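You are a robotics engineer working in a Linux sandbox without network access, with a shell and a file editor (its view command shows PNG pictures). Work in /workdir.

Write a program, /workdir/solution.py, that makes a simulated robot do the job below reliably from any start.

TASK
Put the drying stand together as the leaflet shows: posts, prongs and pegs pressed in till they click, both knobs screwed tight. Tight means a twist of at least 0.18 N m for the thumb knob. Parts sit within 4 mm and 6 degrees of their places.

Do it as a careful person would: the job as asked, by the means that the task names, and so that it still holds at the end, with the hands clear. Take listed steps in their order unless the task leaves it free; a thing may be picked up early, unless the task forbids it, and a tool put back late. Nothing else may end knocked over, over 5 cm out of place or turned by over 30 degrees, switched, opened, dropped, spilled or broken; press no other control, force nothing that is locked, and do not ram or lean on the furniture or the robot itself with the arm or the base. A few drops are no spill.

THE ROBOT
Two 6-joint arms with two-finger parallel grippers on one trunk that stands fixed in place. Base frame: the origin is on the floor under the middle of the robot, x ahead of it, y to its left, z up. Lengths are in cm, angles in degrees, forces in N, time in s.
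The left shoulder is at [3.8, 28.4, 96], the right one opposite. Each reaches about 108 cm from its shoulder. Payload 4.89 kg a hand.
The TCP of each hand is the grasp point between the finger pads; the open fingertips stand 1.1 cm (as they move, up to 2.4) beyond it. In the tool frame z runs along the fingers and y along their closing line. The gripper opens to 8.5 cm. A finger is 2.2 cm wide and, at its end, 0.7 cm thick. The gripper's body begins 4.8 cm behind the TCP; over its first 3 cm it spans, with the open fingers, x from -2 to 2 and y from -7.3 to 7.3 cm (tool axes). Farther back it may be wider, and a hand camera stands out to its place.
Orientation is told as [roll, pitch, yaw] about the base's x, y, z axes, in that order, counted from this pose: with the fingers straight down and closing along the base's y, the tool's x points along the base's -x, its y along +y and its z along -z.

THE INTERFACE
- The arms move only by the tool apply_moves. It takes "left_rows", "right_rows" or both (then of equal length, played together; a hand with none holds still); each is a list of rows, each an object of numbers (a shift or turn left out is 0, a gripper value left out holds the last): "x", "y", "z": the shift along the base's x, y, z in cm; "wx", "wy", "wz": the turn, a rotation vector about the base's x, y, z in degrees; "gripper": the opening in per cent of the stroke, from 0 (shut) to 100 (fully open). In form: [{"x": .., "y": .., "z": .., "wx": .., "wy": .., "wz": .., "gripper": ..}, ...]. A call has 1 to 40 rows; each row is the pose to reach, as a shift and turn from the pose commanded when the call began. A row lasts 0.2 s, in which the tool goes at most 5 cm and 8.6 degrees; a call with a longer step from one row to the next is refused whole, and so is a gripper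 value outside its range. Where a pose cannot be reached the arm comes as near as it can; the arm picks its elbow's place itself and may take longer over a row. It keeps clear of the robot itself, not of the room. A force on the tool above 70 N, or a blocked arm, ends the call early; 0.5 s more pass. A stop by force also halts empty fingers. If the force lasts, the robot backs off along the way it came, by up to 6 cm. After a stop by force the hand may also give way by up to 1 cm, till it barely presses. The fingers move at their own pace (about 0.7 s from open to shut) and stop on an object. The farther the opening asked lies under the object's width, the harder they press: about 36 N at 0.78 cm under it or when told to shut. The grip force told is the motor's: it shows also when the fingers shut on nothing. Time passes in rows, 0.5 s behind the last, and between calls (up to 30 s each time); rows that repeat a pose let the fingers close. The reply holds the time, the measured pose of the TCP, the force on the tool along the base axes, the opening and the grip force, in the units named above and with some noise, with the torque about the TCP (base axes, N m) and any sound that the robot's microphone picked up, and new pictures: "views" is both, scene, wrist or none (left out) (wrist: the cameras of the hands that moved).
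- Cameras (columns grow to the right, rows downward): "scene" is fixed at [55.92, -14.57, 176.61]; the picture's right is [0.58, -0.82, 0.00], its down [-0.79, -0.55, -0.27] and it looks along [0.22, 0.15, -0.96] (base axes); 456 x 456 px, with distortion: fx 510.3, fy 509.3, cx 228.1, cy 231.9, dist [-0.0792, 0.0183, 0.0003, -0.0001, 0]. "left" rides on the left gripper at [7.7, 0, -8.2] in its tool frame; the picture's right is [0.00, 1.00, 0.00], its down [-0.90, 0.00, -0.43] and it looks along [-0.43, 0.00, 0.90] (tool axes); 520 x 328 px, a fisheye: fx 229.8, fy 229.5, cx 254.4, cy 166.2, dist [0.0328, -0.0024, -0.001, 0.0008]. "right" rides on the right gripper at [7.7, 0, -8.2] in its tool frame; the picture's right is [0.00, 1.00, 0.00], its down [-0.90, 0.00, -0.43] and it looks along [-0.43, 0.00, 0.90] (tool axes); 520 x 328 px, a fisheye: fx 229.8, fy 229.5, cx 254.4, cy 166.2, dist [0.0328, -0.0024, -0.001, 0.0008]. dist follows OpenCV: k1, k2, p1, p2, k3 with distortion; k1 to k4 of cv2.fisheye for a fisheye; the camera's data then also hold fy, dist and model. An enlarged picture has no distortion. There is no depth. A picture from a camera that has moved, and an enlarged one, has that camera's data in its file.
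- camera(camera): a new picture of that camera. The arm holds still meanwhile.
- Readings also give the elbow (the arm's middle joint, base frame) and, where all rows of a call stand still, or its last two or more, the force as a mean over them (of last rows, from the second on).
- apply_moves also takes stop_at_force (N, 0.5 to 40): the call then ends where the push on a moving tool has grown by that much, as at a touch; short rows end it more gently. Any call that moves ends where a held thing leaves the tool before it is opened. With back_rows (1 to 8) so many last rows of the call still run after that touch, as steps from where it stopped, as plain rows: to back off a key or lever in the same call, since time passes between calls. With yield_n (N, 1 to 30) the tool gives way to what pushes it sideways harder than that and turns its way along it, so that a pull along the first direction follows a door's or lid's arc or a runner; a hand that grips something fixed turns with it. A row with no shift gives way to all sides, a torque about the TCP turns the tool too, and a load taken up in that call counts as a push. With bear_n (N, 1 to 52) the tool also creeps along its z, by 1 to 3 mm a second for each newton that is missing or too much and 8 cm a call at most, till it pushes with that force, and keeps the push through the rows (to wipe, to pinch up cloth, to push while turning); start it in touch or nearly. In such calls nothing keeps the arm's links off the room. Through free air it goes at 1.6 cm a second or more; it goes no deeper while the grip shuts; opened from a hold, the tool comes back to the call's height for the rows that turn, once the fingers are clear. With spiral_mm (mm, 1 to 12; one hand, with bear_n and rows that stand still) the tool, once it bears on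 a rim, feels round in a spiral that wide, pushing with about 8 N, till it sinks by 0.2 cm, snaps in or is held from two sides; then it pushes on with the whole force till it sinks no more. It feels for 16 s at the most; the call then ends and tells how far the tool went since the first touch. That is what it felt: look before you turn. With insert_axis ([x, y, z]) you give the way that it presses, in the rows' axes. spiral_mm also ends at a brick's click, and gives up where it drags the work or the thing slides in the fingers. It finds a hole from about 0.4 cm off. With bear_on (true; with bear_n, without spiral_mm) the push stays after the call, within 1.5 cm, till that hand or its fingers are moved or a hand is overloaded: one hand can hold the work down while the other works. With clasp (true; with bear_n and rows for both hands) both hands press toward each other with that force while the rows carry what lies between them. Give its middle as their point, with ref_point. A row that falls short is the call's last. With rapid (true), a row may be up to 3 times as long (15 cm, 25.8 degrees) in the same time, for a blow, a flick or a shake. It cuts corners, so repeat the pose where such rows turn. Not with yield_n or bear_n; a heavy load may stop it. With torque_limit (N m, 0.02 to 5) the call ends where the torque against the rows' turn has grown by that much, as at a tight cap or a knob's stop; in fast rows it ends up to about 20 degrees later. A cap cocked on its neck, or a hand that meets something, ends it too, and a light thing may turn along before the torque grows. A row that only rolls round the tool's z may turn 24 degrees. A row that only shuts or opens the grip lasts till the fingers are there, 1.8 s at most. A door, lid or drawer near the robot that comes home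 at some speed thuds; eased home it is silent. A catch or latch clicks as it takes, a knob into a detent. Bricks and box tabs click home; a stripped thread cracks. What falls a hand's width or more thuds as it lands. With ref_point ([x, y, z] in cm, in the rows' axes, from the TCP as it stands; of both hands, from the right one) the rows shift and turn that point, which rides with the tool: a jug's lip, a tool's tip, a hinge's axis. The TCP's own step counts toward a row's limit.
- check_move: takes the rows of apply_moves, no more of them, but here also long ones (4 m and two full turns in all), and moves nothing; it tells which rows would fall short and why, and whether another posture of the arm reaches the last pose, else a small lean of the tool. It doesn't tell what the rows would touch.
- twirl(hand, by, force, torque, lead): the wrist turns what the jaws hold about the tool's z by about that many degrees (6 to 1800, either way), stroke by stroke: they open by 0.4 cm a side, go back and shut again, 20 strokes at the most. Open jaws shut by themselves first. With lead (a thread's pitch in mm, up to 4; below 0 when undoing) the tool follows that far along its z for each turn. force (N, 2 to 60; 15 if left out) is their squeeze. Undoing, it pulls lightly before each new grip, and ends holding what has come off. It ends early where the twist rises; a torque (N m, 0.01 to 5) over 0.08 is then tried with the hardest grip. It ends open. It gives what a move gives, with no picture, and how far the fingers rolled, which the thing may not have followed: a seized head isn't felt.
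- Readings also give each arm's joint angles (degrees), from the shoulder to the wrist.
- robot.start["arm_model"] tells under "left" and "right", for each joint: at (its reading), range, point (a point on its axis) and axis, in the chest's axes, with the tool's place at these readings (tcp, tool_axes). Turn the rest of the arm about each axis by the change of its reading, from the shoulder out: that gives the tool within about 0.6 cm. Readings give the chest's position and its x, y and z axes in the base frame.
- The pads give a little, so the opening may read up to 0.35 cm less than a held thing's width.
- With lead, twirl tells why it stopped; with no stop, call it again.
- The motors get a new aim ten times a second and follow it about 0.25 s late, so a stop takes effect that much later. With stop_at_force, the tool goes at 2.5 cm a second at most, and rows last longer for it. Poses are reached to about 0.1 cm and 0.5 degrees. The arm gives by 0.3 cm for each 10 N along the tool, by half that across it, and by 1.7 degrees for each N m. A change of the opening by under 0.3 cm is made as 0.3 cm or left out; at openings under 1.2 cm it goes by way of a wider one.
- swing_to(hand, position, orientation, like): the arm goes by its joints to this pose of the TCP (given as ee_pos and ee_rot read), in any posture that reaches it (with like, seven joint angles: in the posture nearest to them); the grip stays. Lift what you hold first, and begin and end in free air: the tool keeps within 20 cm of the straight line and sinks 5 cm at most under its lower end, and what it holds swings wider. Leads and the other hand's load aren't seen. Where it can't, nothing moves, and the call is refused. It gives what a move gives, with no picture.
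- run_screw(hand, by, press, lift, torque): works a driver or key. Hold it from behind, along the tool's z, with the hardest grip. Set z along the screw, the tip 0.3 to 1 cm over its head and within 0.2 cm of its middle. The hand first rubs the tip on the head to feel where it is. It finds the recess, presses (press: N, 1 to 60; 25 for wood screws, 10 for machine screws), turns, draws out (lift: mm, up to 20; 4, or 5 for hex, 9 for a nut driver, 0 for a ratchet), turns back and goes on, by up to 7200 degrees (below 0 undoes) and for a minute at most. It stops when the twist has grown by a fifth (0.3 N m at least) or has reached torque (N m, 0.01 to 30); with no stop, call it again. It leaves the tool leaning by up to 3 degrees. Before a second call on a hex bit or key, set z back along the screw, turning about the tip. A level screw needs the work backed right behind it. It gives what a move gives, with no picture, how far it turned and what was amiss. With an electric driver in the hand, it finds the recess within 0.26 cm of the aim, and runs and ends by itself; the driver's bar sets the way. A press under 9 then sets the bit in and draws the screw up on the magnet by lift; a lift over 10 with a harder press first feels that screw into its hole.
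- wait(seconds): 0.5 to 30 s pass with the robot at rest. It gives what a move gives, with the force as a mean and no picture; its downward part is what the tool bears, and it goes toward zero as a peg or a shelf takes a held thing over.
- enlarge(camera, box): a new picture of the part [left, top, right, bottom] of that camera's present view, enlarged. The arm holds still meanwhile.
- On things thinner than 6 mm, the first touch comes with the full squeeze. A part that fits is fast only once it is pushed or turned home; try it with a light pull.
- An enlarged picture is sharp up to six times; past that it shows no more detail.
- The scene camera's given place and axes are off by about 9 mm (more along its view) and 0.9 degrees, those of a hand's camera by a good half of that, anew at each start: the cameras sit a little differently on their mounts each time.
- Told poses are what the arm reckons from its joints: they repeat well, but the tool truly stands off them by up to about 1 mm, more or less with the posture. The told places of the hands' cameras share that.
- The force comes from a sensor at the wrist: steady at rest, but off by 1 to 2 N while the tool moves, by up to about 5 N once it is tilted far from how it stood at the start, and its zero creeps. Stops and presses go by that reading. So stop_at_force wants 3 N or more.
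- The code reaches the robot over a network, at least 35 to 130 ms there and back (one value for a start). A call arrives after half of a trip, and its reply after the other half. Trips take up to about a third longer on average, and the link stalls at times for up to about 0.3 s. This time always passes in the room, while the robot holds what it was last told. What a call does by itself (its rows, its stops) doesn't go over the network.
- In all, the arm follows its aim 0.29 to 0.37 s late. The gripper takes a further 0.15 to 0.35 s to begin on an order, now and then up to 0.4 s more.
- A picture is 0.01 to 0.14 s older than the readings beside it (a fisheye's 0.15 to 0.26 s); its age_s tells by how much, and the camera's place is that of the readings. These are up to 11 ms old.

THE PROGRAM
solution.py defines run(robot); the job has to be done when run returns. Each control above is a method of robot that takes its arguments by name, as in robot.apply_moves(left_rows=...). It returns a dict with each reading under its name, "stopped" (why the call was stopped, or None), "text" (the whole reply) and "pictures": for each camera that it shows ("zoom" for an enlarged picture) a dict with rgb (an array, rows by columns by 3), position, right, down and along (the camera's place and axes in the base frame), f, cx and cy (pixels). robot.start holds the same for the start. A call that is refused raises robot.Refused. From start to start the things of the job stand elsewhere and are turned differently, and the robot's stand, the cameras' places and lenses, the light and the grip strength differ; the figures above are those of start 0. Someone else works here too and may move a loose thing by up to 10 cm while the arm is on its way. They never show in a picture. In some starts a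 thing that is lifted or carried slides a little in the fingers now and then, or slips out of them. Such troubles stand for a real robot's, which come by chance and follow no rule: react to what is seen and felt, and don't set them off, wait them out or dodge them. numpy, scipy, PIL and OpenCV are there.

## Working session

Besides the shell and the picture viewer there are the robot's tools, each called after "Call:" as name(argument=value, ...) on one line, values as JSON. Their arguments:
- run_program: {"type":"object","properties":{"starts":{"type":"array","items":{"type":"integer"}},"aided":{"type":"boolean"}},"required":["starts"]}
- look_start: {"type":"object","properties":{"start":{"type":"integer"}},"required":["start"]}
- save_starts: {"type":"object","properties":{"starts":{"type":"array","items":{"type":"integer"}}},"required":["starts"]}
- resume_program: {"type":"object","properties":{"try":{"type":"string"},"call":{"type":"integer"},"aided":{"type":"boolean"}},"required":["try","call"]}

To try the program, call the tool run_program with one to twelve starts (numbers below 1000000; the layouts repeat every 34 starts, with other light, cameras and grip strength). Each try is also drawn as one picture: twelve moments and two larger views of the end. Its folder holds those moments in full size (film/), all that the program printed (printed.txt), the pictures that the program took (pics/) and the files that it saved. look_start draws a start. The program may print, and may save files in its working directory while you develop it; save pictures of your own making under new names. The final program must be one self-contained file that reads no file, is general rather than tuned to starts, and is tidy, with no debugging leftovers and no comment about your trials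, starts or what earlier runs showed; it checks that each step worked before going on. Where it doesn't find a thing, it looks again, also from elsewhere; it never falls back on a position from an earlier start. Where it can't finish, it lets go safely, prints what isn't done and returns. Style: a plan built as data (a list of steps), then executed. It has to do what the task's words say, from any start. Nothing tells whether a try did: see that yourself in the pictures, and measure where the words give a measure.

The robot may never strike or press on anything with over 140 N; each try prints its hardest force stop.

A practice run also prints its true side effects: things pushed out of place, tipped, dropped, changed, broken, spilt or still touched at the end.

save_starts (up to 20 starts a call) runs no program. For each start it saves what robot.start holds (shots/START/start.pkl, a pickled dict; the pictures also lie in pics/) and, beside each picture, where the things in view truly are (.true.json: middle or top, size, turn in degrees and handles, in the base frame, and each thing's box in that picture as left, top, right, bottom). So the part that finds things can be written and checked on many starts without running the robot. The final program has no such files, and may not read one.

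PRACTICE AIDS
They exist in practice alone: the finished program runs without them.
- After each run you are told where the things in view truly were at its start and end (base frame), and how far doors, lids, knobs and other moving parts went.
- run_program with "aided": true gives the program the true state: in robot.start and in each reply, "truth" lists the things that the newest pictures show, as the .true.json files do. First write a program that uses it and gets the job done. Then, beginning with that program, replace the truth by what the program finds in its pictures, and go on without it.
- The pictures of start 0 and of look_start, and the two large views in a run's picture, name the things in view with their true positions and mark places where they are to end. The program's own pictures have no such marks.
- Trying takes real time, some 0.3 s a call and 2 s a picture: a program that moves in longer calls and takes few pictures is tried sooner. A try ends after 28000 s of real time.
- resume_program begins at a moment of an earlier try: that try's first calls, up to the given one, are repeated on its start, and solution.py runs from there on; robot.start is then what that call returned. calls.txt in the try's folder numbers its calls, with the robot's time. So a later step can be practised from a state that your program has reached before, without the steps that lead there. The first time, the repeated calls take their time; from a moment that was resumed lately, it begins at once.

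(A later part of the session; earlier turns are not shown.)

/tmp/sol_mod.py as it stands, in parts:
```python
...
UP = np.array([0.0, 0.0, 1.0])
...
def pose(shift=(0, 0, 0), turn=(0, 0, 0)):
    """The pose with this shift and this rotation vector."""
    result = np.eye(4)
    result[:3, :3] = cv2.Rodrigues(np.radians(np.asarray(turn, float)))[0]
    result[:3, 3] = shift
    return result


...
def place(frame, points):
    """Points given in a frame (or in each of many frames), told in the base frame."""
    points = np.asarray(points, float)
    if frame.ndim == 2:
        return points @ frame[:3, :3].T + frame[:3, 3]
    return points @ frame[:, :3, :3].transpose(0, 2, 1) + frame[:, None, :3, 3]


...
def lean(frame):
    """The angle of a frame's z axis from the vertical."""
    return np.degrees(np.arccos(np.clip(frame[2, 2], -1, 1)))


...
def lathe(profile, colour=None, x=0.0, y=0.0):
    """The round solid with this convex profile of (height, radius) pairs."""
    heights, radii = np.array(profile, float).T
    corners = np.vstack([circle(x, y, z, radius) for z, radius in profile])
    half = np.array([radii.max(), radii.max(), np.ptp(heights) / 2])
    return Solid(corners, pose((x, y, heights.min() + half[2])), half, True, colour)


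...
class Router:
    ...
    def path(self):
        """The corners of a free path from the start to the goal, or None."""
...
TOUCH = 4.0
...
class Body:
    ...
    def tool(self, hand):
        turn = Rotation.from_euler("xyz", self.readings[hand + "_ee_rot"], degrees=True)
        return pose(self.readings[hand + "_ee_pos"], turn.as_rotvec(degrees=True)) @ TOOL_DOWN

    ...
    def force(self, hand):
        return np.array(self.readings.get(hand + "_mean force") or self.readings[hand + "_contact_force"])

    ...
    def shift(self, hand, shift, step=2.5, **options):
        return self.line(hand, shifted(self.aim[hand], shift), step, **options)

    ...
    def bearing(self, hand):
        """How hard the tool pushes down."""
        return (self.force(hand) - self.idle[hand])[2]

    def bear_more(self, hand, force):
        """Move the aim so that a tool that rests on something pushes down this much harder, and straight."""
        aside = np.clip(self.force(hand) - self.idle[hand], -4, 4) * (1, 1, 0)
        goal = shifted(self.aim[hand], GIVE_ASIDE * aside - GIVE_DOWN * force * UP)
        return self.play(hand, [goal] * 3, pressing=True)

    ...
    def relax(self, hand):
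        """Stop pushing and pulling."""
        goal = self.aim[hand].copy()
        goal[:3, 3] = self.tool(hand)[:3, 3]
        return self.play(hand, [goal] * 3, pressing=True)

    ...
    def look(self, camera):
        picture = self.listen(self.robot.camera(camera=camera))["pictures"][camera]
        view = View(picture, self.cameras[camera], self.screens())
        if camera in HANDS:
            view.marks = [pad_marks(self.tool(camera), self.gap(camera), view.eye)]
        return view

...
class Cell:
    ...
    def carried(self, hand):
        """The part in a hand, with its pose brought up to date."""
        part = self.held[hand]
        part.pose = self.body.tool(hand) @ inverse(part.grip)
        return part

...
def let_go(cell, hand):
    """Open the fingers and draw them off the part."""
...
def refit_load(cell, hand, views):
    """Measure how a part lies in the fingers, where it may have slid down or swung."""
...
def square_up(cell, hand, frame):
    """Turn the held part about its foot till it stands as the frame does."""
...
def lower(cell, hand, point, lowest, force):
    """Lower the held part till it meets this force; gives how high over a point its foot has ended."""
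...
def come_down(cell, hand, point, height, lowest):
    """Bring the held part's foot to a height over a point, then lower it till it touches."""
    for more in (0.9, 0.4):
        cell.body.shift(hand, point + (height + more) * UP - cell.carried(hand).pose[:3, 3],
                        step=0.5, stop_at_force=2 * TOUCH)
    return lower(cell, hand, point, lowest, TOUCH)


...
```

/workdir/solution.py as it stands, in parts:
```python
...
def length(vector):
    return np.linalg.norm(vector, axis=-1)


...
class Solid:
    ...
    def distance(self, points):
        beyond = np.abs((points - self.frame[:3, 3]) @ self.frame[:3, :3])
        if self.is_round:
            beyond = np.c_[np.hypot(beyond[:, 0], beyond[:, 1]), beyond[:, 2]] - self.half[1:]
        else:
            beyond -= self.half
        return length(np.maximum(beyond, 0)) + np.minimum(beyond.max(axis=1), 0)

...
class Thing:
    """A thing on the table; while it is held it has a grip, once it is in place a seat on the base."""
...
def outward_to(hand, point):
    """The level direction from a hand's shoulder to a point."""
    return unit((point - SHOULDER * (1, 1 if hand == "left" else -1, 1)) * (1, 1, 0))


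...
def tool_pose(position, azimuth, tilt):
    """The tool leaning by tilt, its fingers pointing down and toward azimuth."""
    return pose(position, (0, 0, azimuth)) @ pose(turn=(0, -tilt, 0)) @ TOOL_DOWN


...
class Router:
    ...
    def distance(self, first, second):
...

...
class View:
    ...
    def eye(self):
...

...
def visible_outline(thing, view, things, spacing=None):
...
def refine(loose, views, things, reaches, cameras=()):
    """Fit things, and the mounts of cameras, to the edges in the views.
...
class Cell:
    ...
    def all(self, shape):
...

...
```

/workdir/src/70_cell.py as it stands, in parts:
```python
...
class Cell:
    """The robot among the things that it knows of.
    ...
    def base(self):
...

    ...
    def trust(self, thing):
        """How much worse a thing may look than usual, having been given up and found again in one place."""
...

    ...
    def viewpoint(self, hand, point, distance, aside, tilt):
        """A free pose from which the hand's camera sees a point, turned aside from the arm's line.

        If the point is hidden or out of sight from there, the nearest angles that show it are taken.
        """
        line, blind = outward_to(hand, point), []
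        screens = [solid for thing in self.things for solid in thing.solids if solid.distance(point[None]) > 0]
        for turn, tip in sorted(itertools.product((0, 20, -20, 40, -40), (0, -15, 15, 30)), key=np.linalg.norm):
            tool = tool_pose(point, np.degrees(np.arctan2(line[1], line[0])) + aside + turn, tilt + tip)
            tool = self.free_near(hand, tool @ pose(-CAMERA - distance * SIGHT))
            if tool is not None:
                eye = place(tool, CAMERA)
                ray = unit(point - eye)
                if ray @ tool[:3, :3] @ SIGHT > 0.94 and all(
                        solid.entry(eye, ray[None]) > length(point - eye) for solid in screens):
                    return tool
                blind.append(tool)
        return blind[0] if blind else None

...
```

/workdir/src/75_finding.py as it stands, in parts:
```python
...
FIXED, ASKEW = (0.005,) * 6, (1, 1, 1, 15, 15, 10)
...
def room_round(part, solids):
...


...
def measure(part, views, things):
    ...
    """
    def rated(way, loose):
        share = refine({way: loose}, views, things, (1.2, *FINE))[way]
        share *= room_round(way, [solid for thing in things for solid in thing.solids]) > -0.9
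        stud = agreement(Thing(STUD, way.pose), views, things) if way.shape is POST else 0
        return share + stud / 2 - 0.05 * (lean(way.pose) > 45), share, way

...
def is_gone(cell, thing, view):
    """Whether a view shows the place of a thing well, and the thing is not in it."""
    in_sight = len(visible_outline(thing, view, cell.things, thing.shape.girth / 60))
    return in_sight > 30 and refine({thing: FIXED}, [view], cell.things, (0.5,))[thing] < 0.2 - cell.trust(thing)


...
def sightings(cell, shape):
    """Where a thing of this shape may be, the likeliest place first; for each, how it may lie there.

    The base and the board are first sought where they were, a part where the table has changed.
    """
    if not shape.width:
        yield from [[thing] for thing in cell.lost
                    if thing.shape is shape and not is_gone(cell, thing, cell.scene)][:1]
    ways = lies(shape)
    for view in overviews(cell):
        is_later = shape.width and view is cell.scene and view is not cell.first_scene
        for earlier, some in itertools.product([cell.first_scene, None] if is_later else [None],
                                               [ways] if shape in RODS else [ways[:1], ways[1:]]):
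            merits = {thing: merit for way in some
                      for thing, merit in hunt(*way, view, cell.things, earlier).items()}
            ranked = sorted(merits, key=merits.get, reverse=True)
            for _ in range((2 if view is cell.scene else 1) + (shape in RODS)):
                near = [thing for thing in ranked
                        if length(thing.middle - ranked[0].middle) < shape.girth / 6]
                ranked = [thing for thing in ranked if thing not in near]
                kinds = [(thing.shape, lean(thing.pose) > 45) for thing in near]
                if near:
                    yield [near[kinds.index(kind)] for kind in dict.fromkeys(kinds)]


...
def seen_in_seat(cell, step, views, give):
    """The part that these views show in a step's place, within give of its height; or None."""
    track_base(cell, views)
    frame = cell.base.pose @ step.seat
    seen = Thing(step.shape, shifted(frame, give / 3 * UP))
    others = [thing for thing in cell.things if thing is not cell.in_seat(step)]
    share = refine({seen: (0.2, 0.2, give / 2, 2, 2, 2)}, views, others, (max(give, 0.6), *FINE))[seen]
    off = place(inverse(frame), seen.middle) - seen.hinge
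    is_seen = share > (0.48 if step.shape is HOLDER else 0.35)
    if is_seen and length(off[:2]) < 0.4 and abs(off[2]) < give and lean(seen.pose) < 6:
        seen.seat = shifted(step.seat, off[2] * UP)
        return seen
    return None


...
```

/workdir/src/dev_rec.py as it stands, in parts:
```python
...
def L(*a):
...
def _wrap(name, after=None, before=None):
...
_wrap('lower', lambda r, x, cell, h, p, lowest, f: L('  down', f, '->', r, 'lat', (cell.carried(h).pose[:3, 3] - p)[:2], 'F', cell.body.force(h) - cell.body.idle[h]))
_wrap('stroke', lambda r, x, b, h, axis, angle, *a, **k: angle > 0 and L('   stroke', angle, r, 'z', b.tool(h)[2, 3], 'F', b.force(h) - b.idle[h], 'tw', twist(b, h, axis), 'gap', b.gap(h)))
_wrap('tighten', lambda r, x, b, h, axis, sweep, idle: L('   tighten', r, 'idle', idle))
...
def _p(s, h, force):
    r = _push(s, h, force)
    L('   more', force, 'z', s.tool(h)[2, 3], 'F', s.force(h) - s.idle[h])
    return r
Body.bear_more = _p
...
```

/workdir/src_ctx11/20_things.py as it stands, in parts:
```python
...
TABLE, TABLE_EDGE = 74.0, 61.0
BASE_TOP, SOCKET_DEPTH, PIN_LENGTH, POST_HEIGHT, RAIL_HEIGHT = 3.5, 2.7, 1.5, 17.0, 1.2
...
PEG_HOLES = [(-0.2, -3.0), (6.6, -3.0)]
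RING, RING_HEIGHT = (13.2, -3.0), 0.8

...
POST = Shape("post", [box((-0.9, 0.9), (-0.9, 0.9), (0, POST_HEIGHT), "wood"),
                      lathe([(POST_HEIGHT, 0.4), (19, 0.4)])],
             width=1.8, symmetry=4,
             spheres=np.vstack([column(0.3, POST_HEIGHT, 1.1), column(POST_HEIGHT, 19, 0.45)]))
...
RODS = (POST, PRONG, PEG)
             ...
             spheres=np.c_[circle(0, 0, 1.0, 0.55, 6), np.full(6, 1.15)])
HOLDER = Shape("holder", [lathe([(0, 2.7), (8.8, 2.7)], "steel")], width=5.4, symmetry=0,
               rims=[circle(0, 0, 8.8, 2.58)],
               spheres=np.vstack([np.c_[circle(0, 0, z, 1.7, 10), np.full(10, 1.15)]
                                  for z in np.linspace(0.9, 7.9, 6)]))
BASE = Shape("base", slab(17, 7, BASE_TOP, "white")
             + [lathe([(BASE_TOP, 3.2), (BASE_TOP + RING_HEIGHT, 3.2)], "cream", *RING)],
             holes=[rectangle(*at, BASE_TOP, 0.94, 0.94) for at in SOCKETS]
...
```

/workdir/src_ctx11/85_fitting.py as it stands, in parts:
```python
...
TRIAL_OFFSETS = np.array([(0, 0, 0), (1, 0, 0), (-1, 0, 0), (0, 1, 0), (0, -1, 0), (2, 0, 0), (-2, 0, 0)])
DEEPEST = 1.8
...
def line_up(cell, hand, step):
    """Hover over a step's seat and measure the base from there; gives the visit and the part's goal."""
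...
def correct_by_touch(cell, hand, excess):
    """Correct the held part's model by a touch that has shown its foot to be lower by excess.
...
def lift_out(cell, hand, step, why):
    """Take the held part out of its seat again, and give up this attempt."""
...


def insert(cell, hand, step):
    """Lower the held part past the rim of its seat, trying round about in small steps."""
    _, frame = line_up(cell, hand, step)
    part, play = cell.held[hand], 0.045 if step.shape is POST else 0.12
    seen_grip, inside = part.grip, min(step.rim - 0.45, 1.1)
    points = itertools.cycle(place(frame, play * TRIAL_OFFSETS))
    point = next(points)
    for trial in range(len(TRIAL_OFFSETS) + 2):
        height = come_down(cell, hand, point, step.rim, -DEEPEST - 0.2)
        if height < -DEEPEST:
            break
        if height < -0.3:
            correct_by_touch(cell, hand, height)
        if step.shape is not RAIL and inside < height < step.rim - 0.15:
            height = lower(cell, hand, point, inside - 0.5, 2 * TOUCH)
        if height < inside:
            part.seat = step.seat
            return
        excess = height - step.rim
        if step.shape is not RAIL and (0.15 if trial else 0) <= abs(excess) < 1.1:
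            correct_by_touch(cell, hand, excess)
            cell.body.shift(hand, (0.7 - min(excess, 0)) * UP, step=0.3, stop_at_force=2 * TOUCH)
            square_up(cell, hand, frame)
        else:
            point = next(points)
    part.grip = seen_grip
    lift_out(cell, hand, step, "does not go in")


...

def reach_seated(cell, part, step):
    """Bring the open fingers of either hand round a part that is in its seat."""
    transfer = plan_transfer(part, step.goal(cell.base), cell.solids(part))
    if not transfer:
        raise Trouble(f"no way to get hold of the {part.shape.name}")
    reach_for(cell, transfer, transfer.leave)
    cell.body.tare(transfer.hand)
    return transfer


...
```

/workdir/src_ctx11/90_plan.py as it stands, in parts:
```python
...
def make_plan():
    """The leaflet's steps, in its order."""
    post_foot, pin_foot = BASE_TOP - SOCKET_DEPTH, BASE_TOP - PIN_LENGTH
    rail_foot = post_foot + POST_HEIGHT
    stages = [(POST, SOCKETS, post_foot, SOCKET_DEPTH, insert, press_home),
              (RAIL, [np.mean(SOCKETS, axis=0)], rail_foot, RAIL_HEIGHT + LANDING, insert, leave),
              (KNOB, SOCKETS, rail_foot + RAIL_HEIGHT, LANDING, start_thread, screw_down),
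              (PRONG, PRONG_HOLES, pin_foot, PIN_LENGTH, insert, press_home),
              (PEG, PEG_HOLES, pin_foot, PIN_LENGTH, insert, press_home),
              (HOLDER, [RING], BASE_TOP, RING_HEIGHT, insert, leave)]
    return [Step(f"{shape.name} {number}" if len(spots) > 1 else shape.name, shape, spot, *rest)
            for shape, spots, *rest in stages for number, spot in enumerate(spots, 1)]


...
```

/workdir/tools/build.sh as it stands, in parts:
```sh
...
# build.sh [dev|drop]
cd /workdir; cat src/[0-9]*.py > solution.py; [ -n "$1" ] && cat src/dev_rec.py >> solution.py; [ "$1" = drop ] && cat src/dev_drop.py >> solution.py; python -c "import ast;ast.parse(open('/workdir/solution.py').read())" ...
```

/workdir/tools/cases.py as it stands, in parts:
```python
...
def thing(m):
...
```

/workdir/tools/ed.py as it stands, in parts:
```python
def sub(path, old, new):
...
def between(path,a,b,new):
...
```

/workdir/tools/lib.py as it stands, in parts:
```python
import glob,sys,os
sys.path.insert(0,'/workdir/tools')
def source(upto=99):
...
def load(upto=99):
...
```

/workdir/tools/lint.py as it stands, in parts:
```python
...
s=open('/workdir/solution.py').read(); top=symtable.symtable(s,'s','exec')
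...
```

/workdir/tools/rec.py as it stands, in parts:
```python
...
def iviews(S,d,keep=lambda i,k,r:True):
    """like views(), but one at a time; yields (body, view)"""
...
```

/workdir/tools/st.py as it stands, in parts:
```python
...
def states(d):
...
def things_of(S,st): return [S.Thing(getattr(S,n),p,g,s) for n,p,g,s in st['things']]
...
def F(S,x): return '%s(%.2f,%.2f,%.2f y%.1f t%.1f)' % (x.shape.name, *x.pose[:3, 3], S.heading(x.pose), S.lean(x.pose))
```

```bash
cd /workdir; python - <<'EOF'
import sys; sys.path.insert(0,'/workdir/tools')
from ed import *
sub('20_things.py','RING, RING_HEIGHT = (13.2, -3.0), 0.8','RING, RING_FLOOR, RING_HEIGHT = (13.2, -3.0), 3.4, 0.8')
sub('20_things.py','lathe([(BASE_TOP, 3.2), (BASE_TOP + RING_HEIGHT, 3.2)]','lathe([(RING_FLOOR, 3.2), (RING_FLOOR + RING_HEIGHT, 3.2)]')
sub('20_things.py','lathe([(0, 2.7), (8.8, 2.7)], "steel")]','lathe([(0, 2.45), (0.25, 2.7), (8.8, 2.7)], "steel")]')
sub('90_plan.py','(HOLDER, [RING], BASE_TOP,','(HOLDER, [RING], RING_FLOOR,')
between('85_fitting.py','def insert(','def reach_seated(','''def ease_in(cell, hand, point, inside):
    """Bear on the held part, giving way to the slope of a rim; gives how high over a point its foot ends."""
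    for _ in range(8):
        if cell.carried(hand).pose[2, 3] - point[2] > inside:
            cell.body.bear_more(hand, max(2 * TOUCH - cell.body.bearing(hand), 0))
    cell.body.relax(hand)
    return cell.carried(hand).pose[2, 3] - point[2]


def insert(cell, hand, step):
    """Lower the held part past the rim of its seat, trying round about in small steps."""
    _, frame = line_up(cell, hand, step)
    part, play = cell.held[hand], 0.045 if step.shape is POST else 0.12
    seen_grip, inside = part.grip, min(step.rim - 0.45, 1.1)
    points = itertools.cycle(place(frame, play * TRIAL_OFFSETS))
    point = next(points)
    for trial in range(len(TRIAL_OFFSETS) + 2):
        height = come_down(cell, hand, point, step.rim, -DEEPEST - 0.2)
        if height < -DEEPEST:
            break
        if height < -0.3:
            correct_by_touch(cell, hand, height)
        if step.shape in RODS and inside < height < step.rim - 0.15:
            height = lower(cell, hand, point, inside - 0.5, 2 * TOUCH)
        if step.shape is HOLDER and inside - 0.1 < height < step.rim + 0.15:
            height = ease_in(cell, hand, point, inside - 0.1)
        if height < inside:
            part.seat = step.seat
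            return
        excess = height - step.rim
        if step.shape in RODS and (0.15 if trial else 0) <= abs(excess) < 1.1:
            correct_by_touch(cell, hand, excess)
            cell.body.shift(hand, (0.7 - min(excess, 0)) * UP, step=0.3, stop_at_force=2 * TOUCH)
            square_up(cell, hand, frame)
        else:
            point = next(points)
    part.grip = seen_grip
    lift_out(cell, hand, step, "does not go in")


def leave(cell, part, step):
    """Let go of the rail or the holder, once it is seen to be down all round."""
    for hand in list(cell.held):
        refit_load(cell, hand, [cell.body.look(hand)])
        if lean(part.pose) > 2.5 or abs(part.pose[2, 3] - TABLE - step.height) > min(0.45, step.rim - 0.45):
            lift_out(cell, hand, step, "has caught on one side")
        let_go(cell, hand)


''')
sub('75_finding.py','abs(off[2]) < give and lean(seen.pose) < 6:','abs(off[2]) < give and lean(seen.pose) < 4:')
sub('75_finding.py','''        share *= room_round(way, [solid for thing in things for solid in thing.solids]) > -0.9
''','''        share *= room_round(way, solids) > -0.9 - RING_HEIGHT * (way.shape is HOLDER)
''')
sub('75_finding.py','''    def rated(way, loose):''','''    solids = [solid for thing in things for solid in thing.solids]

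    def rated(way, loose):''')
sub('dev_rec.py',"_wrap('stroke',","_wrap('ease_in', lambda r, x, cell, h, p, i: L('  eased ->', r, 'lat', (cell.carried(h).pose[:3, 3] - p)[:2]))\n_wrap('stroke',")
sub('dev_rec.py',"'F', s.force(h) - s.idle[h])\n    return r","'F', s.force(h) - s.idle[h], s.tool(h)[:2, 3])\n    return r")
EOF
tools/build.sh dev; grep -n "== holder" runs/028_start{241,246,254,260}/log.txt | cut -c1-80
```

```text
2579 solution.py
runs/028_start241/log.txt:232:502 t1138 == holder
runs/028_start246/log.txt:243:543 t1210 == holder
runs/028_start254/log.txt:210:460 t1023 == holder
runs/028_start254/log.txt:222:490 t1076 == holder
runs/028_start254/log.txt:234:525 t1166 == holder
runs/028_start260/log.txt:226:541 t1203 == holder
```

Call:
resume_program(try="028_start254", call=490, aided=true)

```text
start 254: the program ran to its end; ended at 1267 s after 81 calls; force stops 0; side effects: none; picture: runs/029_start254/film.png
truly, at the start (base frame, cm): drying stand base middle [79.1, 24.9, 76.1], turned -87.0 degrees; cloth rail middle [76.2, -11.5, 76.4], turned -90.0 degrees; chopstick holder middle [81.3, -1.5, 79.2], turned 180.0 degrees; wooden post middle [87.7, 1.0, 84.3], turned -90.0 degrees; thumb knob middle [70.0, -8.6, 75.0], turned 105.0 degrees; wooden post middle [87.7, -4.0, 84.3], turned -90.0 degrees; thumb knob middle [68.8, -18.9, 75.0], turned 52.0 degrees; bottle prong middle [87.7, -9.0, 82.6], turned 180.0 degrees; bottle prong middle [87.7, -14.0, 82.6], turned 180.0 degrees; glass peg middle [87.7, -19.0, 79.8], turned 180.0 degrees; glass peg middle [87.7, -24.0, 79.8], turned 180.0 degrees
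truly, at the end (base frame, cm): drying stand base middle [79.1, 24.9, 76.1], turned -87.0 degrees; cloth rail middle [83.8, 25.0, 92.4], turned -87.0 degrees; chopstick holder middle [76.6, 11.6, 81.8], turned -176.0 degrees; wooden post middle [84.2, 13.1, 84.3], turned 3.0 degrees; thumb knob middle [84.2, 13.1, 94.0], turned -85.0 degrees; wooden post middle [83.1, 37.1, 84.3], turned -87.0 degrees; thumb knob middle [83.1, 37.1, 94.0], turned -116.0 degrees; bottle prong middle [75.4, 38.5, 83.4], turned -148.0 degrees; bottle prong middle [75.7, 31.7, 83.4], turned -148.0 degrees; glass peg middle [76.4, 18.2, 80.7], turned -158.0 degrees; glass peg middle [76.1, 25.0, 80.6], turned -168.0 degrees
The drying stand is put together.
[] wall 350 cpu 58
```

```bash
cd /workdir; d=$(ls -dt runs/*/ | head -1); echo $d; cut -c1-190 $d/log.txt | sed 's/holder//g'
```

```text
runs/029_start254/
1 t1076 resumed /workdir/runs/028_start254/state.pkl 490 
3 t1079 == 
9 t1090   sits None 0.68 None base(79.12,24.90,74.00 y-87.3 t0.0) T[79.1, 24.9, 76.1] z74.0 y-87 t0
16 t1105  measure (65.23,-22.11,74.78 y0.1 t0.1) -> [0.27 (64.91,-23.09,74.00 y-5.7 t0.0)]
22 t1117  measure (65.24,-2.54,74.81 y-0.1 t0.1) -> [0.28 (65.32,0.35,74.00 y-2.6 t0.0)]
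29 t1162  measure (71.34,51.71,77.49 y-89.4 t90.0) -> [0.23 (62.50,52.66,76.70 y89.9 t90.0)]
35 t1175  measure (87.24,-14.16,80.19 y-0.6 t90.0) -> [0.38 (87.95,-15.32,78.18 y0.2 t91.4)]
38 t1183  review [base board post post prong prong peg peg leaflet rail knob knob]
44 t1193  measure (65.16,28.28,74.80 y0.1 t0.1) -> [0.12 (63.15,28.96,74.00 y1.2 t0.0)]
50 t1204  measure (65.18,37.78,74.82 y0.0 t0.0) -> [0.13 (63.13,35.34,74.00 y1.1 t0.0)]
56 t1224  measure (77.10,10.89,77.50 y-0.1 t0.1) -> [0.71 (76.51,11.70,77.57 y-27.4 t6.3)]
56 t1224  measure (75.55,14.88,80.10 y25.4 t90.0) -> [0.33 (75.80,13.36,80.20 y25.3 t90.0)]
56 t1224 found (76.51,11.70,77.57 y-27.4 t6.3) T[76.8, 11.3, 82.0] z77.3 y-176 t6 q 0.71 1
56 t1224  plan  [left 0.11 tilt 22.00 [-0.06 0.00 7.55]] 0.0s
62 t1237   reach left (76.52,11.68,77.55 y-17.3 t6.3) T[76.8, 11.3, 82.0] z77.3 y-176 t6 q [0.57 0.58] sweep 0.00
63 t1239   grip 23.70 5.31
65 t1242   load a [0.71 0.71 0.71] dfoot [-0.19 -0.01 -0.07] rot [-0.17 1.46 0.02] (76.67,11.71,80.78 y-17.6 t5.2) T[76.8, 11.4, 85.2] z80.5 y-176 t6 gap 5.31
68 t1244   load a [0.71 0.60 0.60] dfoot [-0.18 -0.04 -0.07] rot [-0.22 1.68 -0.01] (76.77,11.58,79.90 y-17.6 t1.6) T[76.7, 11.6, 84.3] z79.9 y-176 t1 gap 5.31
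71 t1249   lined q [0.75 0.69] base(79.06,24.98,74.00 y-87.3 t0.0) sweep 0.00 turn [-0.04 -0.01 0.36]
74 t1255   down 4.00 -> -0.06 lat [0.06 -0.02] F [0.44 0.66 0.73]
75 t1255   load a [0.67 0.67 0.63] dfoot [-0.05 0.07 -0.05] rot [0.02 0.48 0.00] (76.77,11.55,77.39 y-17.5 t0.5) T[76.8, 11.6, 81.8] z77.4 y-176 t0 gap 5.31
79 t1262   sits (76.71,11.61,77.27 y-87.3 t0.4) 0.66 T[76.6, 11.6, 81.8] z77.4 y-176 t0 base(79.06,24.94,74.00 y-87.3 t0.0) T[79.1, 24.9, 76.1] z74.0 y-87 t0
```

```bash
cd /workdir; python - <<'EOF'
import sys; sys.path.insert(0,'/workdir/tools')
from ed import *
sub('75_finding.py','''    The base and the board are first sought where they were, a part where the table has changed.
    """
    if not shape.width:
        yield from [[thing] for thing in cell.lost
                    if thing.shape is shape and not is_gone(cell, thing, cell.scene)][:1]
''','''    It is first sought where it was given up, and a part then where the table has changed.
    """
    if shape not in RODS:
        yield from [[thing] for thing in cell.lost if thing.shape.name == shape.name
                    and all(length(thing.middle - known.middle) > 2 for known in cell.all(shape))
                    and not is_gone(cell, thing, cell.scene)][:1]
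''')
EOF
tools/build.sh; python tools/lint.py; awk 'length>110{print FILENAME": "FNR": "length}' src/[0-9]*.py; python -c "import ast;ast.parse(open('solution.py').read())"
```

```text
2480 solution.py
unused ['RIDGE_TOP', 'rectangle']
unused local press_home {'step'}
long [1516, 1517, 1765] blank 0
src/70_cell.py: 134: 111
src/70_cell.py: 135: 112
src/75_finding.py: 223: 113
```

```bash
cd /workdir; python - <<'EOF'
import sys; sys.path.insert(0,'/workdir/tools')
from ed import *
between('70_cell.py','        line, blind = outward_to','            tool = tool_pose(point, np.degrees','''        line, blind = outward_to(hand, point), []
        screens = [solid for thing in self.things for solid in thing.solids
                   if solid.distance(point[None]) > 0]
        for turn, tip in sorted(itertools.product((0, 20, -20, 40, -40), (0, -15, 15, 30)), key=length):
''')
sub('75_finding.py','''    in_sight = len(visible_outline(thing, view, cell.things, thing.shape.girth / 60))
    return in_sight > 30 and refine({thing: FIXED}, [view], cell.things, (0.5,))[thing] < 0.2 - cell.trust(thing)
''','''    if len(visible_outline(thing, view, cell.things, thing.shape.girth / 60)) <= 30:
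        return False
    return refine({thing: FIXED}, [view], cell.things, (0.5,))[thing] < 0.2 - cell.trust(thing)
''')
EOF
tools/build.sh; python tools/lint.py; cd tools; python t74.py src 205 | cut -c1-100
cat > t77.py <<'EOF'
# exercise sightings and ease_in offline
from st import *
S=load(); d='/workdir/runs/028_start254'; st=[s for s in states(d) if s['n']<=490][-1]
for b,v in iviews(S,d,lambda i,k,r:i==493):
    if v.index>=493: break
for k,(m,g) in st['cams'].items(): b.cameras[k].mount=m.copy()
c=S.Cell.__new__(S.Cell); c.body=b; c.things=things_of(S,st); c.held={}; c.scene=c.first_scene=v; print(v.cam)
h=S.Thing(S.HOLDER,c.base.pose@S.pose((*S.RING,S.RING_FLOOR))); c.lost=[S.Thing(S.HOLDER,S.pose((70,-20,74))),h]
print([F(S,t) for t in next(S.sightings(c,S.HOLDER))], F(S,h), c.trust(h))
class B:
    z=77.9; n=0
    def tool(s,h): return S.pose((0,0,s.z))
    def bearing(s,h): return 3.0
    def bear_more(s,h,f): s.z-=.1; s.n+=1
    def relax(s,h): pass
c.body=B(); h.grip=np.eye(4); c.held={'left':h}; print(S.ease_in(c,'left',np.array([0,0,77.4]),.25),c.body.n)
EOF
python t77.py; cd ..; grep -n "dev\|_Rec\|TODO" solution.py | head -3
```

```text
2482 solution.py
unused ['rectangle', 'RIDGE_TOP']
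unused local press_home {'step'}
long [] blank 0
205 rail [ 76. -16.] r 69/56/25cm o0 | -160/86/25cm o0 | -30/56/25cm o0 0.0s
205 holder [81. -7.] r 75/56/23cm o0 | 25/73/23cm o4 | -24/56/23cm o0 0.0s
205 knob [ 65. -13.] r 76/56/21cm o0 | -153/86/21cm o0 | -23/56/21cm o0 0.0s
205 knob [ 82. -16.] r 68/59/23cm o2 | 18/79/25cm o14 | -31/56/21cm o0 0.0s
scene
['holder(76.76,11.60,77.40 y-87.3 t0.0)'] holder(76.76,11.60,77.40 y-87.3 t0.0) 0.0
0.20000000000001705 3
```

Call:
run_program(starts=[279,287,24,25,26,27,28,29,30,31,32,33])

```text
start 279: the program ran to its end; ended at 1209 s after 568 calls; force stops 0; side effects: none; picture: runs/030_start279/film.png
truly, at the start (base frame, cm): drying stand base middle [79.9, 13.9, 76.1], turned -176.0 degrees; cloth rail middle [76.2, -21.5, 76.4], turned -90.0 degrees; chopstick holder middle [81.3, -11.5, 79.2], turned 180.0 degrees; wooden post middle [87.7, -9.0, 84.3], turned -90.0 degrees; thumb knob middle [64.4, -23.0, 75.0], turned -5.0 degrees; wooden post middle [87.7, -14.0, 84.3], turned -90.0 degrees; thumb knob middle [81.7, -33.5, 75.8], turned 180.0 degrees; bottle prong middle [87.7, -19.0, 82.6], turned 180.0 degrees; bottle prong middle [87.7, -24.0, 82.6], turned 180.0 degrees; glass peg middle [87.7, -29.0, 79.8], turned 180.0 degrees; glass peg middle [87.7, -34.0, 79.8], turned 180.0 degrees
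truly, at the end (base frame, cm): drying stand base middle [79.7, 13.0, 76.1], turned -179.0 degrees; cloth rail middle [79.7, 8.3, 92.4], turned -179.0 degrees; chopstick holder middle [66.4, 15.7, 81.8], turned 164.0 degrees; wooden post middle [67.8, 8.2, 84.3], turned -179.0 degrees; thumb knob middle [91.8, 8.6, 94.0], turned 59.0 degrees; wooden post middle [91.8, 8.6, 84.3], turned -89.0 degrees; thumb knob middle [67.8, 8.2, 94.0], turned -22.0 degrees; bottle prong middle [93.5, 16.3, 83.4], turned -159.0 degrees; bottle prong middle [86.7, 16.1, 83.4], turned -179.0 degrees; glass peg middle [79.9, 16.0, 80.6], turned 171.0 degrees; glass peg middle [73.0, 15.9, 80.7], turned 151.0 degrees
The drying stand is put together.

start 287: the program ran to its end; ended at 1306 s after 603 calls; force stops 0; side effects: none; picture: runs/030_start287/film.png
truly, at the start (base frame, cm): drying stand base middle [87.6, 14.0, 76.1], turned -94.0 degrees; cloth rail middle [81.2, -21.5, 76.4], turned -90.0 degrees; chopstick holder middle [86.3, -11.5, 79.2], turned 180.0 degrees; wooden post middle [92.7, -9.0, 84.3], turned -90.0 degrees; thumb knob middle [73.8, -29.4, 75.0], turned -75.0 degrees; wooden post middle [92.7, -14.0, 84.3], turned -90.0 degrees; thumb knob middle [88.2, -17.9, 75.8], turned -18.0 degrees; bottle prong middle [92.7, -19.0, 82.6], turned 180.0 degrees; bottle prong middle [92.7, -24.0, 82.6], turned 180.0 degrees; glass peg middle [92.7, -29.0, 79.8], turned 180.0 degrees; glass peg middle [92.7, -34.0, 79.8], turned 180.0 degrees
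truly, at the end (base frame, cm): drying stand base middle [87.7, 13.9, 76.1], turned -94.0 degrees; cloth rail middle [92.3, 13.7, 92.4], turned -94.0 degrees; chopstick holder middle [83.8, 1.0, 81.8], turned -168.0 degrees; wooden post middle [93.2, 25.5, 84.3], turned -94.0 degrees; thumb knob middle [91.4, 1.6, 94.0], turned 7.0 degrees; wooden post middle [91.4, 1.6, 84.3], turned 176.0 degrees; thumb knob middle [93.2, 25.5, 94.0], turned 35.0 degrees; bottle prong middle [85.8, 27.9, 83.4], turned -154.0 degrees; bottle prong middle [85.3, 21.1, 83.4], turned -142.0 degrees; glass peg middle [84.7, 14.3, 80.7], turned -130.0 degrees; glass peg middle [84.2, 7.6, 80.6], turned -154.0 degrees
The drying stand is put together.

start 24: the program ran to its end; ended at 1194 s after 550 calls; force stops 0; side effects: none; picture: runs/030_start24/film.png
truly, at the start (base frame, cm): drying stand base middle [75.7, 27.1, 76.1], turned -108.0 degrees; cloth rail middle [71.9, -13.9, 75.6], turned 77.0 degrees; chopstick holder middle [81.3, -1.5, 79.2], turned 180.0 degrees; wooden post middle [87.7, 1.0, 84.3], turned -90.0 degrees; thumb knob middle [80.8, -15.6, 75.8], turned -131.0 degrees; wooden post middle [87.7, -4.0, 84.3], turned -90.0 degrees; thumb knob middle [83.3, -24.1, 75.8], turned 61.0 degrees; bottle prong middle [87.7, -9.0, 82.6], turned 180.0 degrees; bottle prong middle [87.7, -14.0, 82.6], turned 180.0 degrees; glass peg middle [87.7, -19.0, 79.8], turned 180.0 degrees; glass peg middle [87.7, -24.0, 79.8], turned 180.0 degrees
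truly, at the end (base frame, cm): drying stand base middle [75.4, 27.1, 76.1], turned -108.0 degrees; cloth rail middle [79.6, 25.7, 92.4], turned -108.0 degrees; chopstick holder middle [68.5, 15.5, 81.8], turned -163.0 degrees; wooden post middle [76.1, 14.3, 84.3], turned -17.0 degrees; thumb knob middle [76.1, 14.3, 94.0], turned 40.0 degrees; wooden post middle [83.4, 37.2, 84.3], turned -107.0 degrees; thumb knob middle [83.4, 37.2, 94.0], turned 162.0 degrees; bottle prong middle [76.7, 41.2, 83.4], turned -148.0 degrees; bottle prong middle [74.6, 34.7, 83.4], turned -147.0 degrees; glass peg middle [70.5, 21.8, 80.6], turned -158.0 degrees; glass peg middle [72.6, 28.3, 80.6], turned -158.0 degrees
The drying stand is put together.

start 25: the program ran to its end; ended at 1076 s after 475 calls; force stops 0; side effects: none; picture: runs/030_start25/film.png
truly, at the start (base frame, cm): drying stand base middle [83.4, 30.1, 76.1], turned -92.0 degrees; cloth rail middle [76.2, -6.5, 76.4], turned -90.0 degrees; chopstick holder middle [81.3, 3.5, 79.2], turned 180.0 degrees; wooden post middle [87.7, 6.0, 84.3], turned -90.0 degrees; thumb knob middle [69.0, -2.1, 75.0], turned -31.0 degrees; wooden post middle [87.7, 1.0, 84.3], turned -90.0 degrees; thumb knob middle [83.2, -3.6, 75.8], turned -106.0 degrees; bottle prong middle [87.7, -4.0, 82.6], turned 180.0 degrees; bottle prong middle [87.7, -9.0, 82.6], turned 180.0 degrees; glass peg middle [87.7, -14.0, 79.8], turned 180.0 degrees; glass peg middle [87.7, -19.0, 79.8], turned 180.0 degrees; parts board middle [82.5, -6.5, 75.3], turned -90.0 degrees
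truly, at the end (base frame, cm): drying stand base middle [83.7, 30.1, 76.1], turned -92.0 degrees; cloth rail middle [88.3, 30.0, 92.4], turned -92.0 degrees; chopstick holder middle [80.2, 17.0, 81.8], turned -179.0 degrees; wooden post middle [87.9, 18.0, 84.3], turned -2.0 degrees; thumb knob middle [87.9, 18.0, 94.0], turned 134.0 degrees; wooden post middle [88.7, 42.0, 84.3], turned -92.0 degrees; thumb knob middle [88.7, 42.0, 94.0], turned -39.0 degrees; bottle prong middle [81.1, 44.0, 83.4], turned -152.0 degrees; bottle prong middle [80.9, 37.2, 83.4], turned -152.0 degrees; glass peg middle [80.7, 30.4, 80.7], turned -152.0 degrees; glass peg middle [80.5, 23.6, 80.6], turned -152.0 degrees
The drying stand is put together.

start 26: the program ran to its end; ended at 1645 s after 727 calls; force stops 0; side effects: none; picture: runs/030_start26/film.png
truly, at the start (base frame, cm): drying stand base middle [87.1, 15.3, 76.1], turned -87.0 degrees; cloth rail middle [80.8, -33.0, 76.1], turned -84.0 degrees; chopstick holder middle [77.0, -10.4, 78.8], turned 157.0 degrees; wooden post middle [92.7, -9.0, 84.3], turned -90.0 degrees; thumb knob middle [86.7, -26.5, 75.8], turned 180.0 degrees; wooden post middle [92.7, -14.0, 84.3], turned -90.0 degrees; thumb knob middle [86.6, -35.3, 75.8], turned 98.0 degrees; bottle prong middle [92.7, -19.0, 82.6], turned 180.0 degrees; bottle prong middle [92.7, -24.0, 82.6], turned 180.0 degrees; glass peg middle [92.7, -29.0, 79.8], turned 180.0 degrees; glass peg middle [92.7, -34.0, 79.8], turned 180.0 degrees
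truly, at the end (base frame, cm): drying stand base middle [87.1, 15.2, 76.1], turned -89.0 degrees; cloth rail middle [91.7, 15.3, 92.4], turned -89.0 degrees; chopstick holder middle [84.4, 1.9, 81.8], turned 180.0 degrees; wooden post middle [91.5, 27.3, 84.3], turned -89.0 degrees; thumb knob middle [91.9, 3.3, 94.0], turned -129.0 degrees; wooden post middle [91.9, 3.3, 84.3], turned -179.0 degrees; thumb knob middle [91.5, 27.3, 94.0], turned -68.0 degrees; bottle prong middle [84.0, 22.2, 83.4], turned -149.0 degrees; bottle prong middle [83.9, 29.0, 83.4], turned -149.0 degrees; glass peg middle [84.1, 15.4, 80.6], turned -129.0 degrees; glass peg middle [84.2, 8.6, 80.6], turned -159.0 degrees
The drying stand is put together.

start 27: the program ran to its end; ended at 1974 s after 792 calls; force stops 0; side effects: none; picture: runs/030_start27/film.png
truly, at the start (base frame, cm): drying stand base middle [80.8, 24.2, 76.1], turned 166.0 degrees; cloth rail middle [76.2, -6.5, 76.4], turned -90.0 degrees; chopstick holder middle [81.3, 3.5, 79.2], turned 180.0 degrees; wooden post middle [87.7, 6.0, 84.3], turned -90.0 degrees; thumb knob middle [68.8, -11.3, 75.0], turned -44.0 degrees; wooden post middle [87.7, 1.0, 84.3], turned -90.0 degrees; thumb knob middle [69.2, -2.7, 75.0], turned -76.0 degrees; bottle prong middle [87.7, -4.0, 82.6], turned 180.0 degrees; bottle prong middle [87.7, -9.0, 82.6], turned 180.0 degrees; glass peg middle [87.7, -14.0, 79.8], turned 180.0 degrees; glass peg middle [87.7, -19.0, 79.8], turned 180.0 degrees; yellow t-shirt middle [98.5, -35.8, 77.2], its own corners (two of the hem, then the upper outer ends) [[97.9, -27.9, 74.1], [98.8, -35.2, 74.1], [88.6, -40.7, 74.1], [106.1, -30.4, 74.1]], the middle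 of its top edge [96.1, -44.2, 74.5], 20% lying open; parts board middle [82.5, -6.5, 75.3], turned -90.0 degrees
truly, at the end (base frame, cm): drying stand base middle [80.8, 24.3, 76.1], turned 166.0 degrees; cloth rail middle [78.2, -5.8, 76.4], turned -37.0 degrees; chopstick holder middle [73.1, 4.3, 79.2], turned -126.0 degrees; wooden post middle [82.6, 6.3, 85.9], turned -40.0 degrees; thumb knob middle [68.8, -11.3, 75.0], turned -44.0 degrees; wooden post middle [79.4, 5.8, 84.3], turned -36.0 degrees; thumb knob middle [68.9, -3.5, 75.0], turned -77.0 degrees; bottle prong middle [83.2, 4.7, 82.6], turned -135.0 degrees; bottle prong middle [87.1, 1.8, 82.6], turned -124.0 degrees; glass peg middle [91.1, -1.1, 79.8], turned -123.0 degrees; glass peg middle [95.2, -4.2, 79.8], turned -135.0 degrees
Not done: post 1, post 2, rail, knob 1, knob 2, prong 1, prong 2, peg 1, peg 2, holder (the post is nowhere to be seen).

start 28: the program ran to its end; ended at 1104 s after 519 calls; force stops 0; side effects: none; picture: runs/030_start28/film.png
truly, at the start (base frame, cm): drying stand base middle [80.7, 25.3, 76.1], turned 171.0 degrees; cloth rail middle [76.2, -11.5, 76.4], turned -90.0 degrees; chopstick holder middle [81.3, -1.5, 79.2], turned 180.0 degrees; wooden post middle [87.7, 1.0, 84.3], turned -90.0 degrees; thumb knob middle [82.4, -9.6, 75.8], turned 136.0 degrees; wooden post middle [87.7, -4.0, 84.3], turned -90.0 degrees; thumb knob middle [69.5, -9.9, 75.0], turned -43.0 degrees; bottle prong middle [87.7, -9.0, 82.6], turned 180.0 degrees; bottle prong middle [87.7, -14.0, 82.6], turned 180.0 degrees; glass peg middle [87.7, -19.0, 79.8], turned 180.0 degrees; glass peg middle [87.7, -24.0, 79.8], turned 180.0 degrees
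truly, at the end (base frame, cm): drying stand base middle [80.6, 25.3, 76.1], turned 170.0 degrees; cloth rail middle [79.8, 20.7, 92.4], turned -10.0 degrees; chopstick holder middle [68.1, 30.5, 81.8], turned 154.0 degrees; wooden post middle [68.0, 22.8, 84.3], turned -9.0 degrees; thumb knob middle [91.7, 18.8, 94.0], turned 158.0 degrees; wooden post middle [91.7, 18.8, 84.3], turned -100.0 degrees; thumb knob middle [68.0, 22.8, 94.0], turned 132.0 degrees; bottle prong middle [94.7, 26.0, 83.4], turned 177.0 degrees; bottle prong middle [88.0, 27.1, 83.4], turned -170.0 degrees; glass peg middle [81.3, 28.2, 80.7], turned 180.0 degrees; glass peg middle [74.6, 29.4, 80.7], turned -170.0 degrees
The drying stand is put together.

start 29: the program ran to its end; ended at 931 s after 484 calls; force stops 0; side effects: none; picture: runs/030_start29/film.png
truly, at the start (base frame, cm): drying stand base middle [79.0, 20.9, 76.1], turned -92.0 degrees; cloth rail middle [77.7, -30.2, 75.9], turned -90.0 degrees; chopstick holder middle [81.3, -6.5, 79.2], turned 180.0 degrees; wooden post middle [87.7, -4.0, 84.3], turned -90.0 degrees; thumb knob middle [68.7, -16.7, 75.0], turned -124.0 degrees; wooden post middle [87.7, -9.0, 84.3], turned -90.0 degrees; thumb knob middle [81.9, -32.7, 75.6], turned 91.0 degrees; bottle prong middle [87.7, -14.0, 82.6], turned 180.0 degrees; bottle prong middle [87.7, -19.0, 82.6], turned 180.0 degrees; glass peg middle [87.7, -24.0, 79.8], turned 180.0 degrees; glass peg middle [87.7, -29.0, 79.8], turned 180.0 degrees; parts board middle [82.5, -16.5, 75.3], turned -90.0 degrees
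truly, at the end (base frame, cm): drying stand base middle [79.0, 20.9, 76.1], turned -92.0 degrees; cloth rail middle [77.8, -30.2, 75.9], turned -90.0 degrees; chopstick holder middle [81.3, -6.5, 79.2], turned 180.0 degrees; wooden post middle [83.1, 8.7, 84.3], turned 178.0 degrees; thumb knob middle [68.7, -16.7, 75.0], turned -124.0 degrees; wooden post middle [84.0, 32.7, 84.3], turned -92.0 degrees; thumb knob middle [81.9, -32.7, 75.6], turned 91.0 degrees; bottle prong middle [87.7, -14.0, 82.6], turned 180.0 degrees; bottle prong middle [87.7, -19.0, 82.6], turned 180.0 degrees; glass peg middle [87.7, -24.0, 79.8], turned 180.0 degrees; glass peg middle [87.7, -29.0, 79.8], turned 180.0 degrees
Not done: rail, knob 1, knob 2, prong 1, prong 2, peg 1, peg 2, holder (the rail does not go in).

start 30: the program ran to its end; ended at 1087 s after 485 calls; force stops 0; side effects: none; picture: runs/030_start30/film.png
truly, at the start (base frame, cm): drying stand base middle [79.7, 25.5, 76.1], turned -84.0 degrees; cloth rail middle [68.2, -14.0, 74.6], turned -76.0 degrees; chopstick holder middle [77.0, 0.3, 79.2], turned 81.0 degrees; wooden post middle [87.7, 1.0, 84.3], turned -90.0 degrees; thumb knob middle [83.3, -9.1, 75.8], turned -166.0 degrees; wooden post middle [87.7, -4.0, 84.3], turned -90.0 degrees; thumb knob middle [82.8, -16.0, 75.8], turned 165.0 degrees; bottle prong middle [87.7, -9.0, 82.6], turned 180.0 degrees; bottle prong middle [87.7, -14.0, 82.6], turned -180.0 degrees; glass peg middle [87.7, -19.0, 79.8], turned -180.0 degrees; glass peg middle [87.7, -24.0, 79.8], turned -180.0 degrees; yellow t-shirt middle [98.6, -40.8, 77.2], its own corners (two of the hem, then the upper outer ends) [[97.9, -32.9, 74.1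], [98.8, -40.1, 74.1], [88.6, -45.7, 74.1], [106.1, -35.3, 74.1]], the middle of its top edge [96.1, -49.2, 74.5], 20% lying open; parts board middle [82.5, -11.5, 75.3], turned -90.0 degrees
truly, at the end (base frame, cm): drying stand base middle [79.8, 25.4, 76.1], turned -85.0 degrees; cloth rail middle [84.5, 25.8, 92.4], turned -84.0 degrees; chopstick holder middle [78.1, 12.1, 81.8], turned 85.0 degrees; wooden post middle [85.5, 13.9, 84.3], turned 6.0 degrees; thumb knob middle [85.5, 13.9, 94.0], turned -86.0 degrees; wooden post middle [83.2, 37.8, 84.3], turned -84.0 degrees; thumb knob middle [83.2, 37.8, 94.0], turned -76.0 degrees; bottle prong middle [75.5, 38.9, 83.4], turned -154.0 degrees; bottle prong middle [76.2, 32.1, 83.4], turned -144.0 degrees; glass peg middle [77.5, 18.5, 80.6], turned -154.0 degrees; glass peg middle [76.8, 25.3, 80.7], turned -164.0 degrees
The drying stand is put together.

start 31: the program ran to its end; ended at 1136 s after 480 calls; force stops 0; side effects: none; picture: runs/030_start31/film.png
truly, at the start (base frame, cm): drying stand base middle [74.0, 27.8, 76.1], turned -86.0 degrees; cloth rail middle [76.2, -11.5, 76.4], turned -90.0 degrees; chopstick holder middle [81.3, -1.5, 79.2], turned 180.0 degrees; wooden post middle [87.7, 1.0, 84.3], turned -90.0 degrees; thumb knob middle [82.4, -12.9, 75.8], turned 39.0 degrees; wooden post middle [87.7, -4.0, 84.3], turned -90.0 degrees; thumb knob middle [71.2, -11.4, 75.0], turned -33.0 degrees; bottle prong middle [87.7, -9.0, 82.6], turned 180.0 degrees; bottle prong middle [87.7, -14.0, 82.6], turned 180.0 degrees; glass peg middle [87.7, -19.0, 79.8], turned 180.0 degrees; glass peg middle [87.7, -24.0, 79.8], turned 180.0 degrees;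 parts board middle [82.5, -11.5, 75.3], turned -90.0 degrees
truly, at the end (base frame, cm): drying stand base middle [74.0, 27.8, 76.1], turned -86.0 degrees; cloth rail middle [78.7, 28.0, 92.4], turned -86.0 degrees; chopstick holder middle [71.8, 14.6, 81.8], turned -168.0 degrees; wooden post middle [77.9, 40.1, 84.3], turned -86.0 degrees; thumb knob middle [77.9, 40.1, 94.0], turned -157.0 degrees; wooden post middle [79.4, 16.1, 84.3], turned -176.0 degrees; thumb knob middle [79.4, 16.1, 94.0], turned 127.0 degrees; bottle prong middle [70.2, 41.4, 83.4], turned -147.0 degrees; bottle prong middle [70.6, 34.6, 83.4], turned -147.0 degrees; glass peg middle [71.4, 21.1, 80.6], turned -157.0 degrees; glass peg middle [71.0, 27.8, 80.6], turned -156.0 degrees
The drying stand is put together.

start 32: the program ran to its end; ended at 1244 s after 572 calls; force stops 0; side effects: none; picture: runs/030_start32/film.png
truly, at the start (base frame, cm): drying stand base middle [79.2, 33.6, 76.1], turned -88.0 degrees; cloth rail middle [76.2, -1.5, 76.4], turned -90.0 degrees; chopstick holder middle [81.3, 8.5, 79.2], turned 180.0 degrees; wooden post middle [87.7, 11.0, 84.3], turned -90.0 degrees; thumb knob middle [67.4, -3.1, 75.0], turned -85.0 degrees; wooden post middle [87.7, 6.0, 84.3], turned -90.0 degrees; thumb knob middle [83.5, -7.7, 75.8], turned 49.0 degrees; bottle prong middle [87.7, 1.0, 82.6], turned 180.0 degrees; bottle prong middle [87.7, -4.0, 82.6], turned 180.0 degrees; glass peg middle [87.7, -9.0, 79.8], turned 180.0 degrees; glass peg middle [87.7, -14.0, 79.8], turned 180.0 degrees
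truly, at the end (base frame, cm): drying stand base middle [80.7, 38.9, 76.1], turned -93.0 degrees; cloth rail middle [85.3, 38.5, 92.4], turned 87.0 degrees; chopstick holder middle [77.0, 25.8, 81.8], turned -173.0 degrees; wooden post middle [85.9, 50.6, 84.3], turned -93.0 degrees; thumb knob middle [84.7, 26.7, 94.0], turned 88.0 degrees; wooden post middle [84.7, 26.7, 84.3], turned -3.0 degrees; thumb knob middle [85.9, 50.6, 94.0], turned -129.0 degrees; bottle prong middle [78.4, 52.8, 83.4], turned -143.0 degrees; bottle prong middle [78.0, 46.0, 83.4], turned -143.0 degrees; glass peg middle [77.7, 39.2, 80.7], turned -153.0 degrees; glass peg middle [77.4, 32.4, 80.6], turned -143.0 degrees
The drying stand is put together.

start 33: the program ran to its end; ended at 1157 s after 516 calls; force stops 0; side effects: none; picture: runs/030_start33/film.png
truly, at the start (base frame, cm): drying stand base middle [79.7, 15.6, 76.1], turned -95.0 degrees; cloth rail middle [76.2, -21.5, 76.4], turned -90.0 degrees; chopstick holder middle [81.3, -11.5, 79.2], turned 180.0 degrees; wooden post middle [87.7, -9.0, 84.3], turned -90.0 degrees; thumb knob middle [83.3, -18.0, 75.8], turned 159.0 degrees; wooden post middle [87.7, -14.0, 84.3], turned -90.0 degrees; thumb knob middle [68.0, -26.7, 75.0], turned -28.0 degrees; bottle prong middle [87.7, -19.0, 82.6], turned 180.0 degrees; bottle prong middle [87.7, -24.0, 82.6], turned 180.0 degrees; glass peg middle [87.7, -29.0, 79.8], turned 180.0 degrees; glass peg middle [87.7, -34.0, 79.8], turned 180.0 degrees
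truly, at the end (base frame, cm): drying stand base middle [79.7, 15.5, 76.1], turned -95.0 degrees; cloth rail middle [84.4, 15.0, 92.4], turned 85.0 degrees; chopstick holder middle [75.6, 2.5, 81.8], turned -170.0 degrees; wooden post middle [83.4, 3.1, 84.3], turned 175.0 degrees; thumb knob middle [85.3, 27.1, 94.0], turned -150.0 degrees; wooden post middle [85.3, 27.1, 84.3], turned -95.0 degrees; thumb knob middle [83.4, 3.1, 94.0], turned 47.0 degrees; bottle prong middle [77.9, 29.5, 83.4], turned -145.0 degrees; bottle prong middle [77.3, 22.7, 83.4], turned -145.0 degrees; glass peg middle [76.8, 15.9, 80.7], turned -125.0 degrees; glass peg middle [76.2, 9.2, 80.6], turned -155.0 degrees
The drying stand is put together.
```

```bash
cd /workdir; for s in 27 29 32; do echo == $s; ls runs/030_start$s; ls runs/030_start$s/pics | grep -c png; done; head -5 runs/030_start27/calls.txt
```

```text
== 27
calls.txt
film
film.png
pics
printed.txt
solution.py
389
== 29
calls.txt
film
film.png
pics
printed.txt
solution.py
86
== 32
calls.txt
film
film.png
pics
printed.txt
solution.py
124
1 1.7 s apply_moves
2 3.7 s apply_moves
3 6.6 s apply_moves
4 9.7 s apply_moves
5 9.7 s camera
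```

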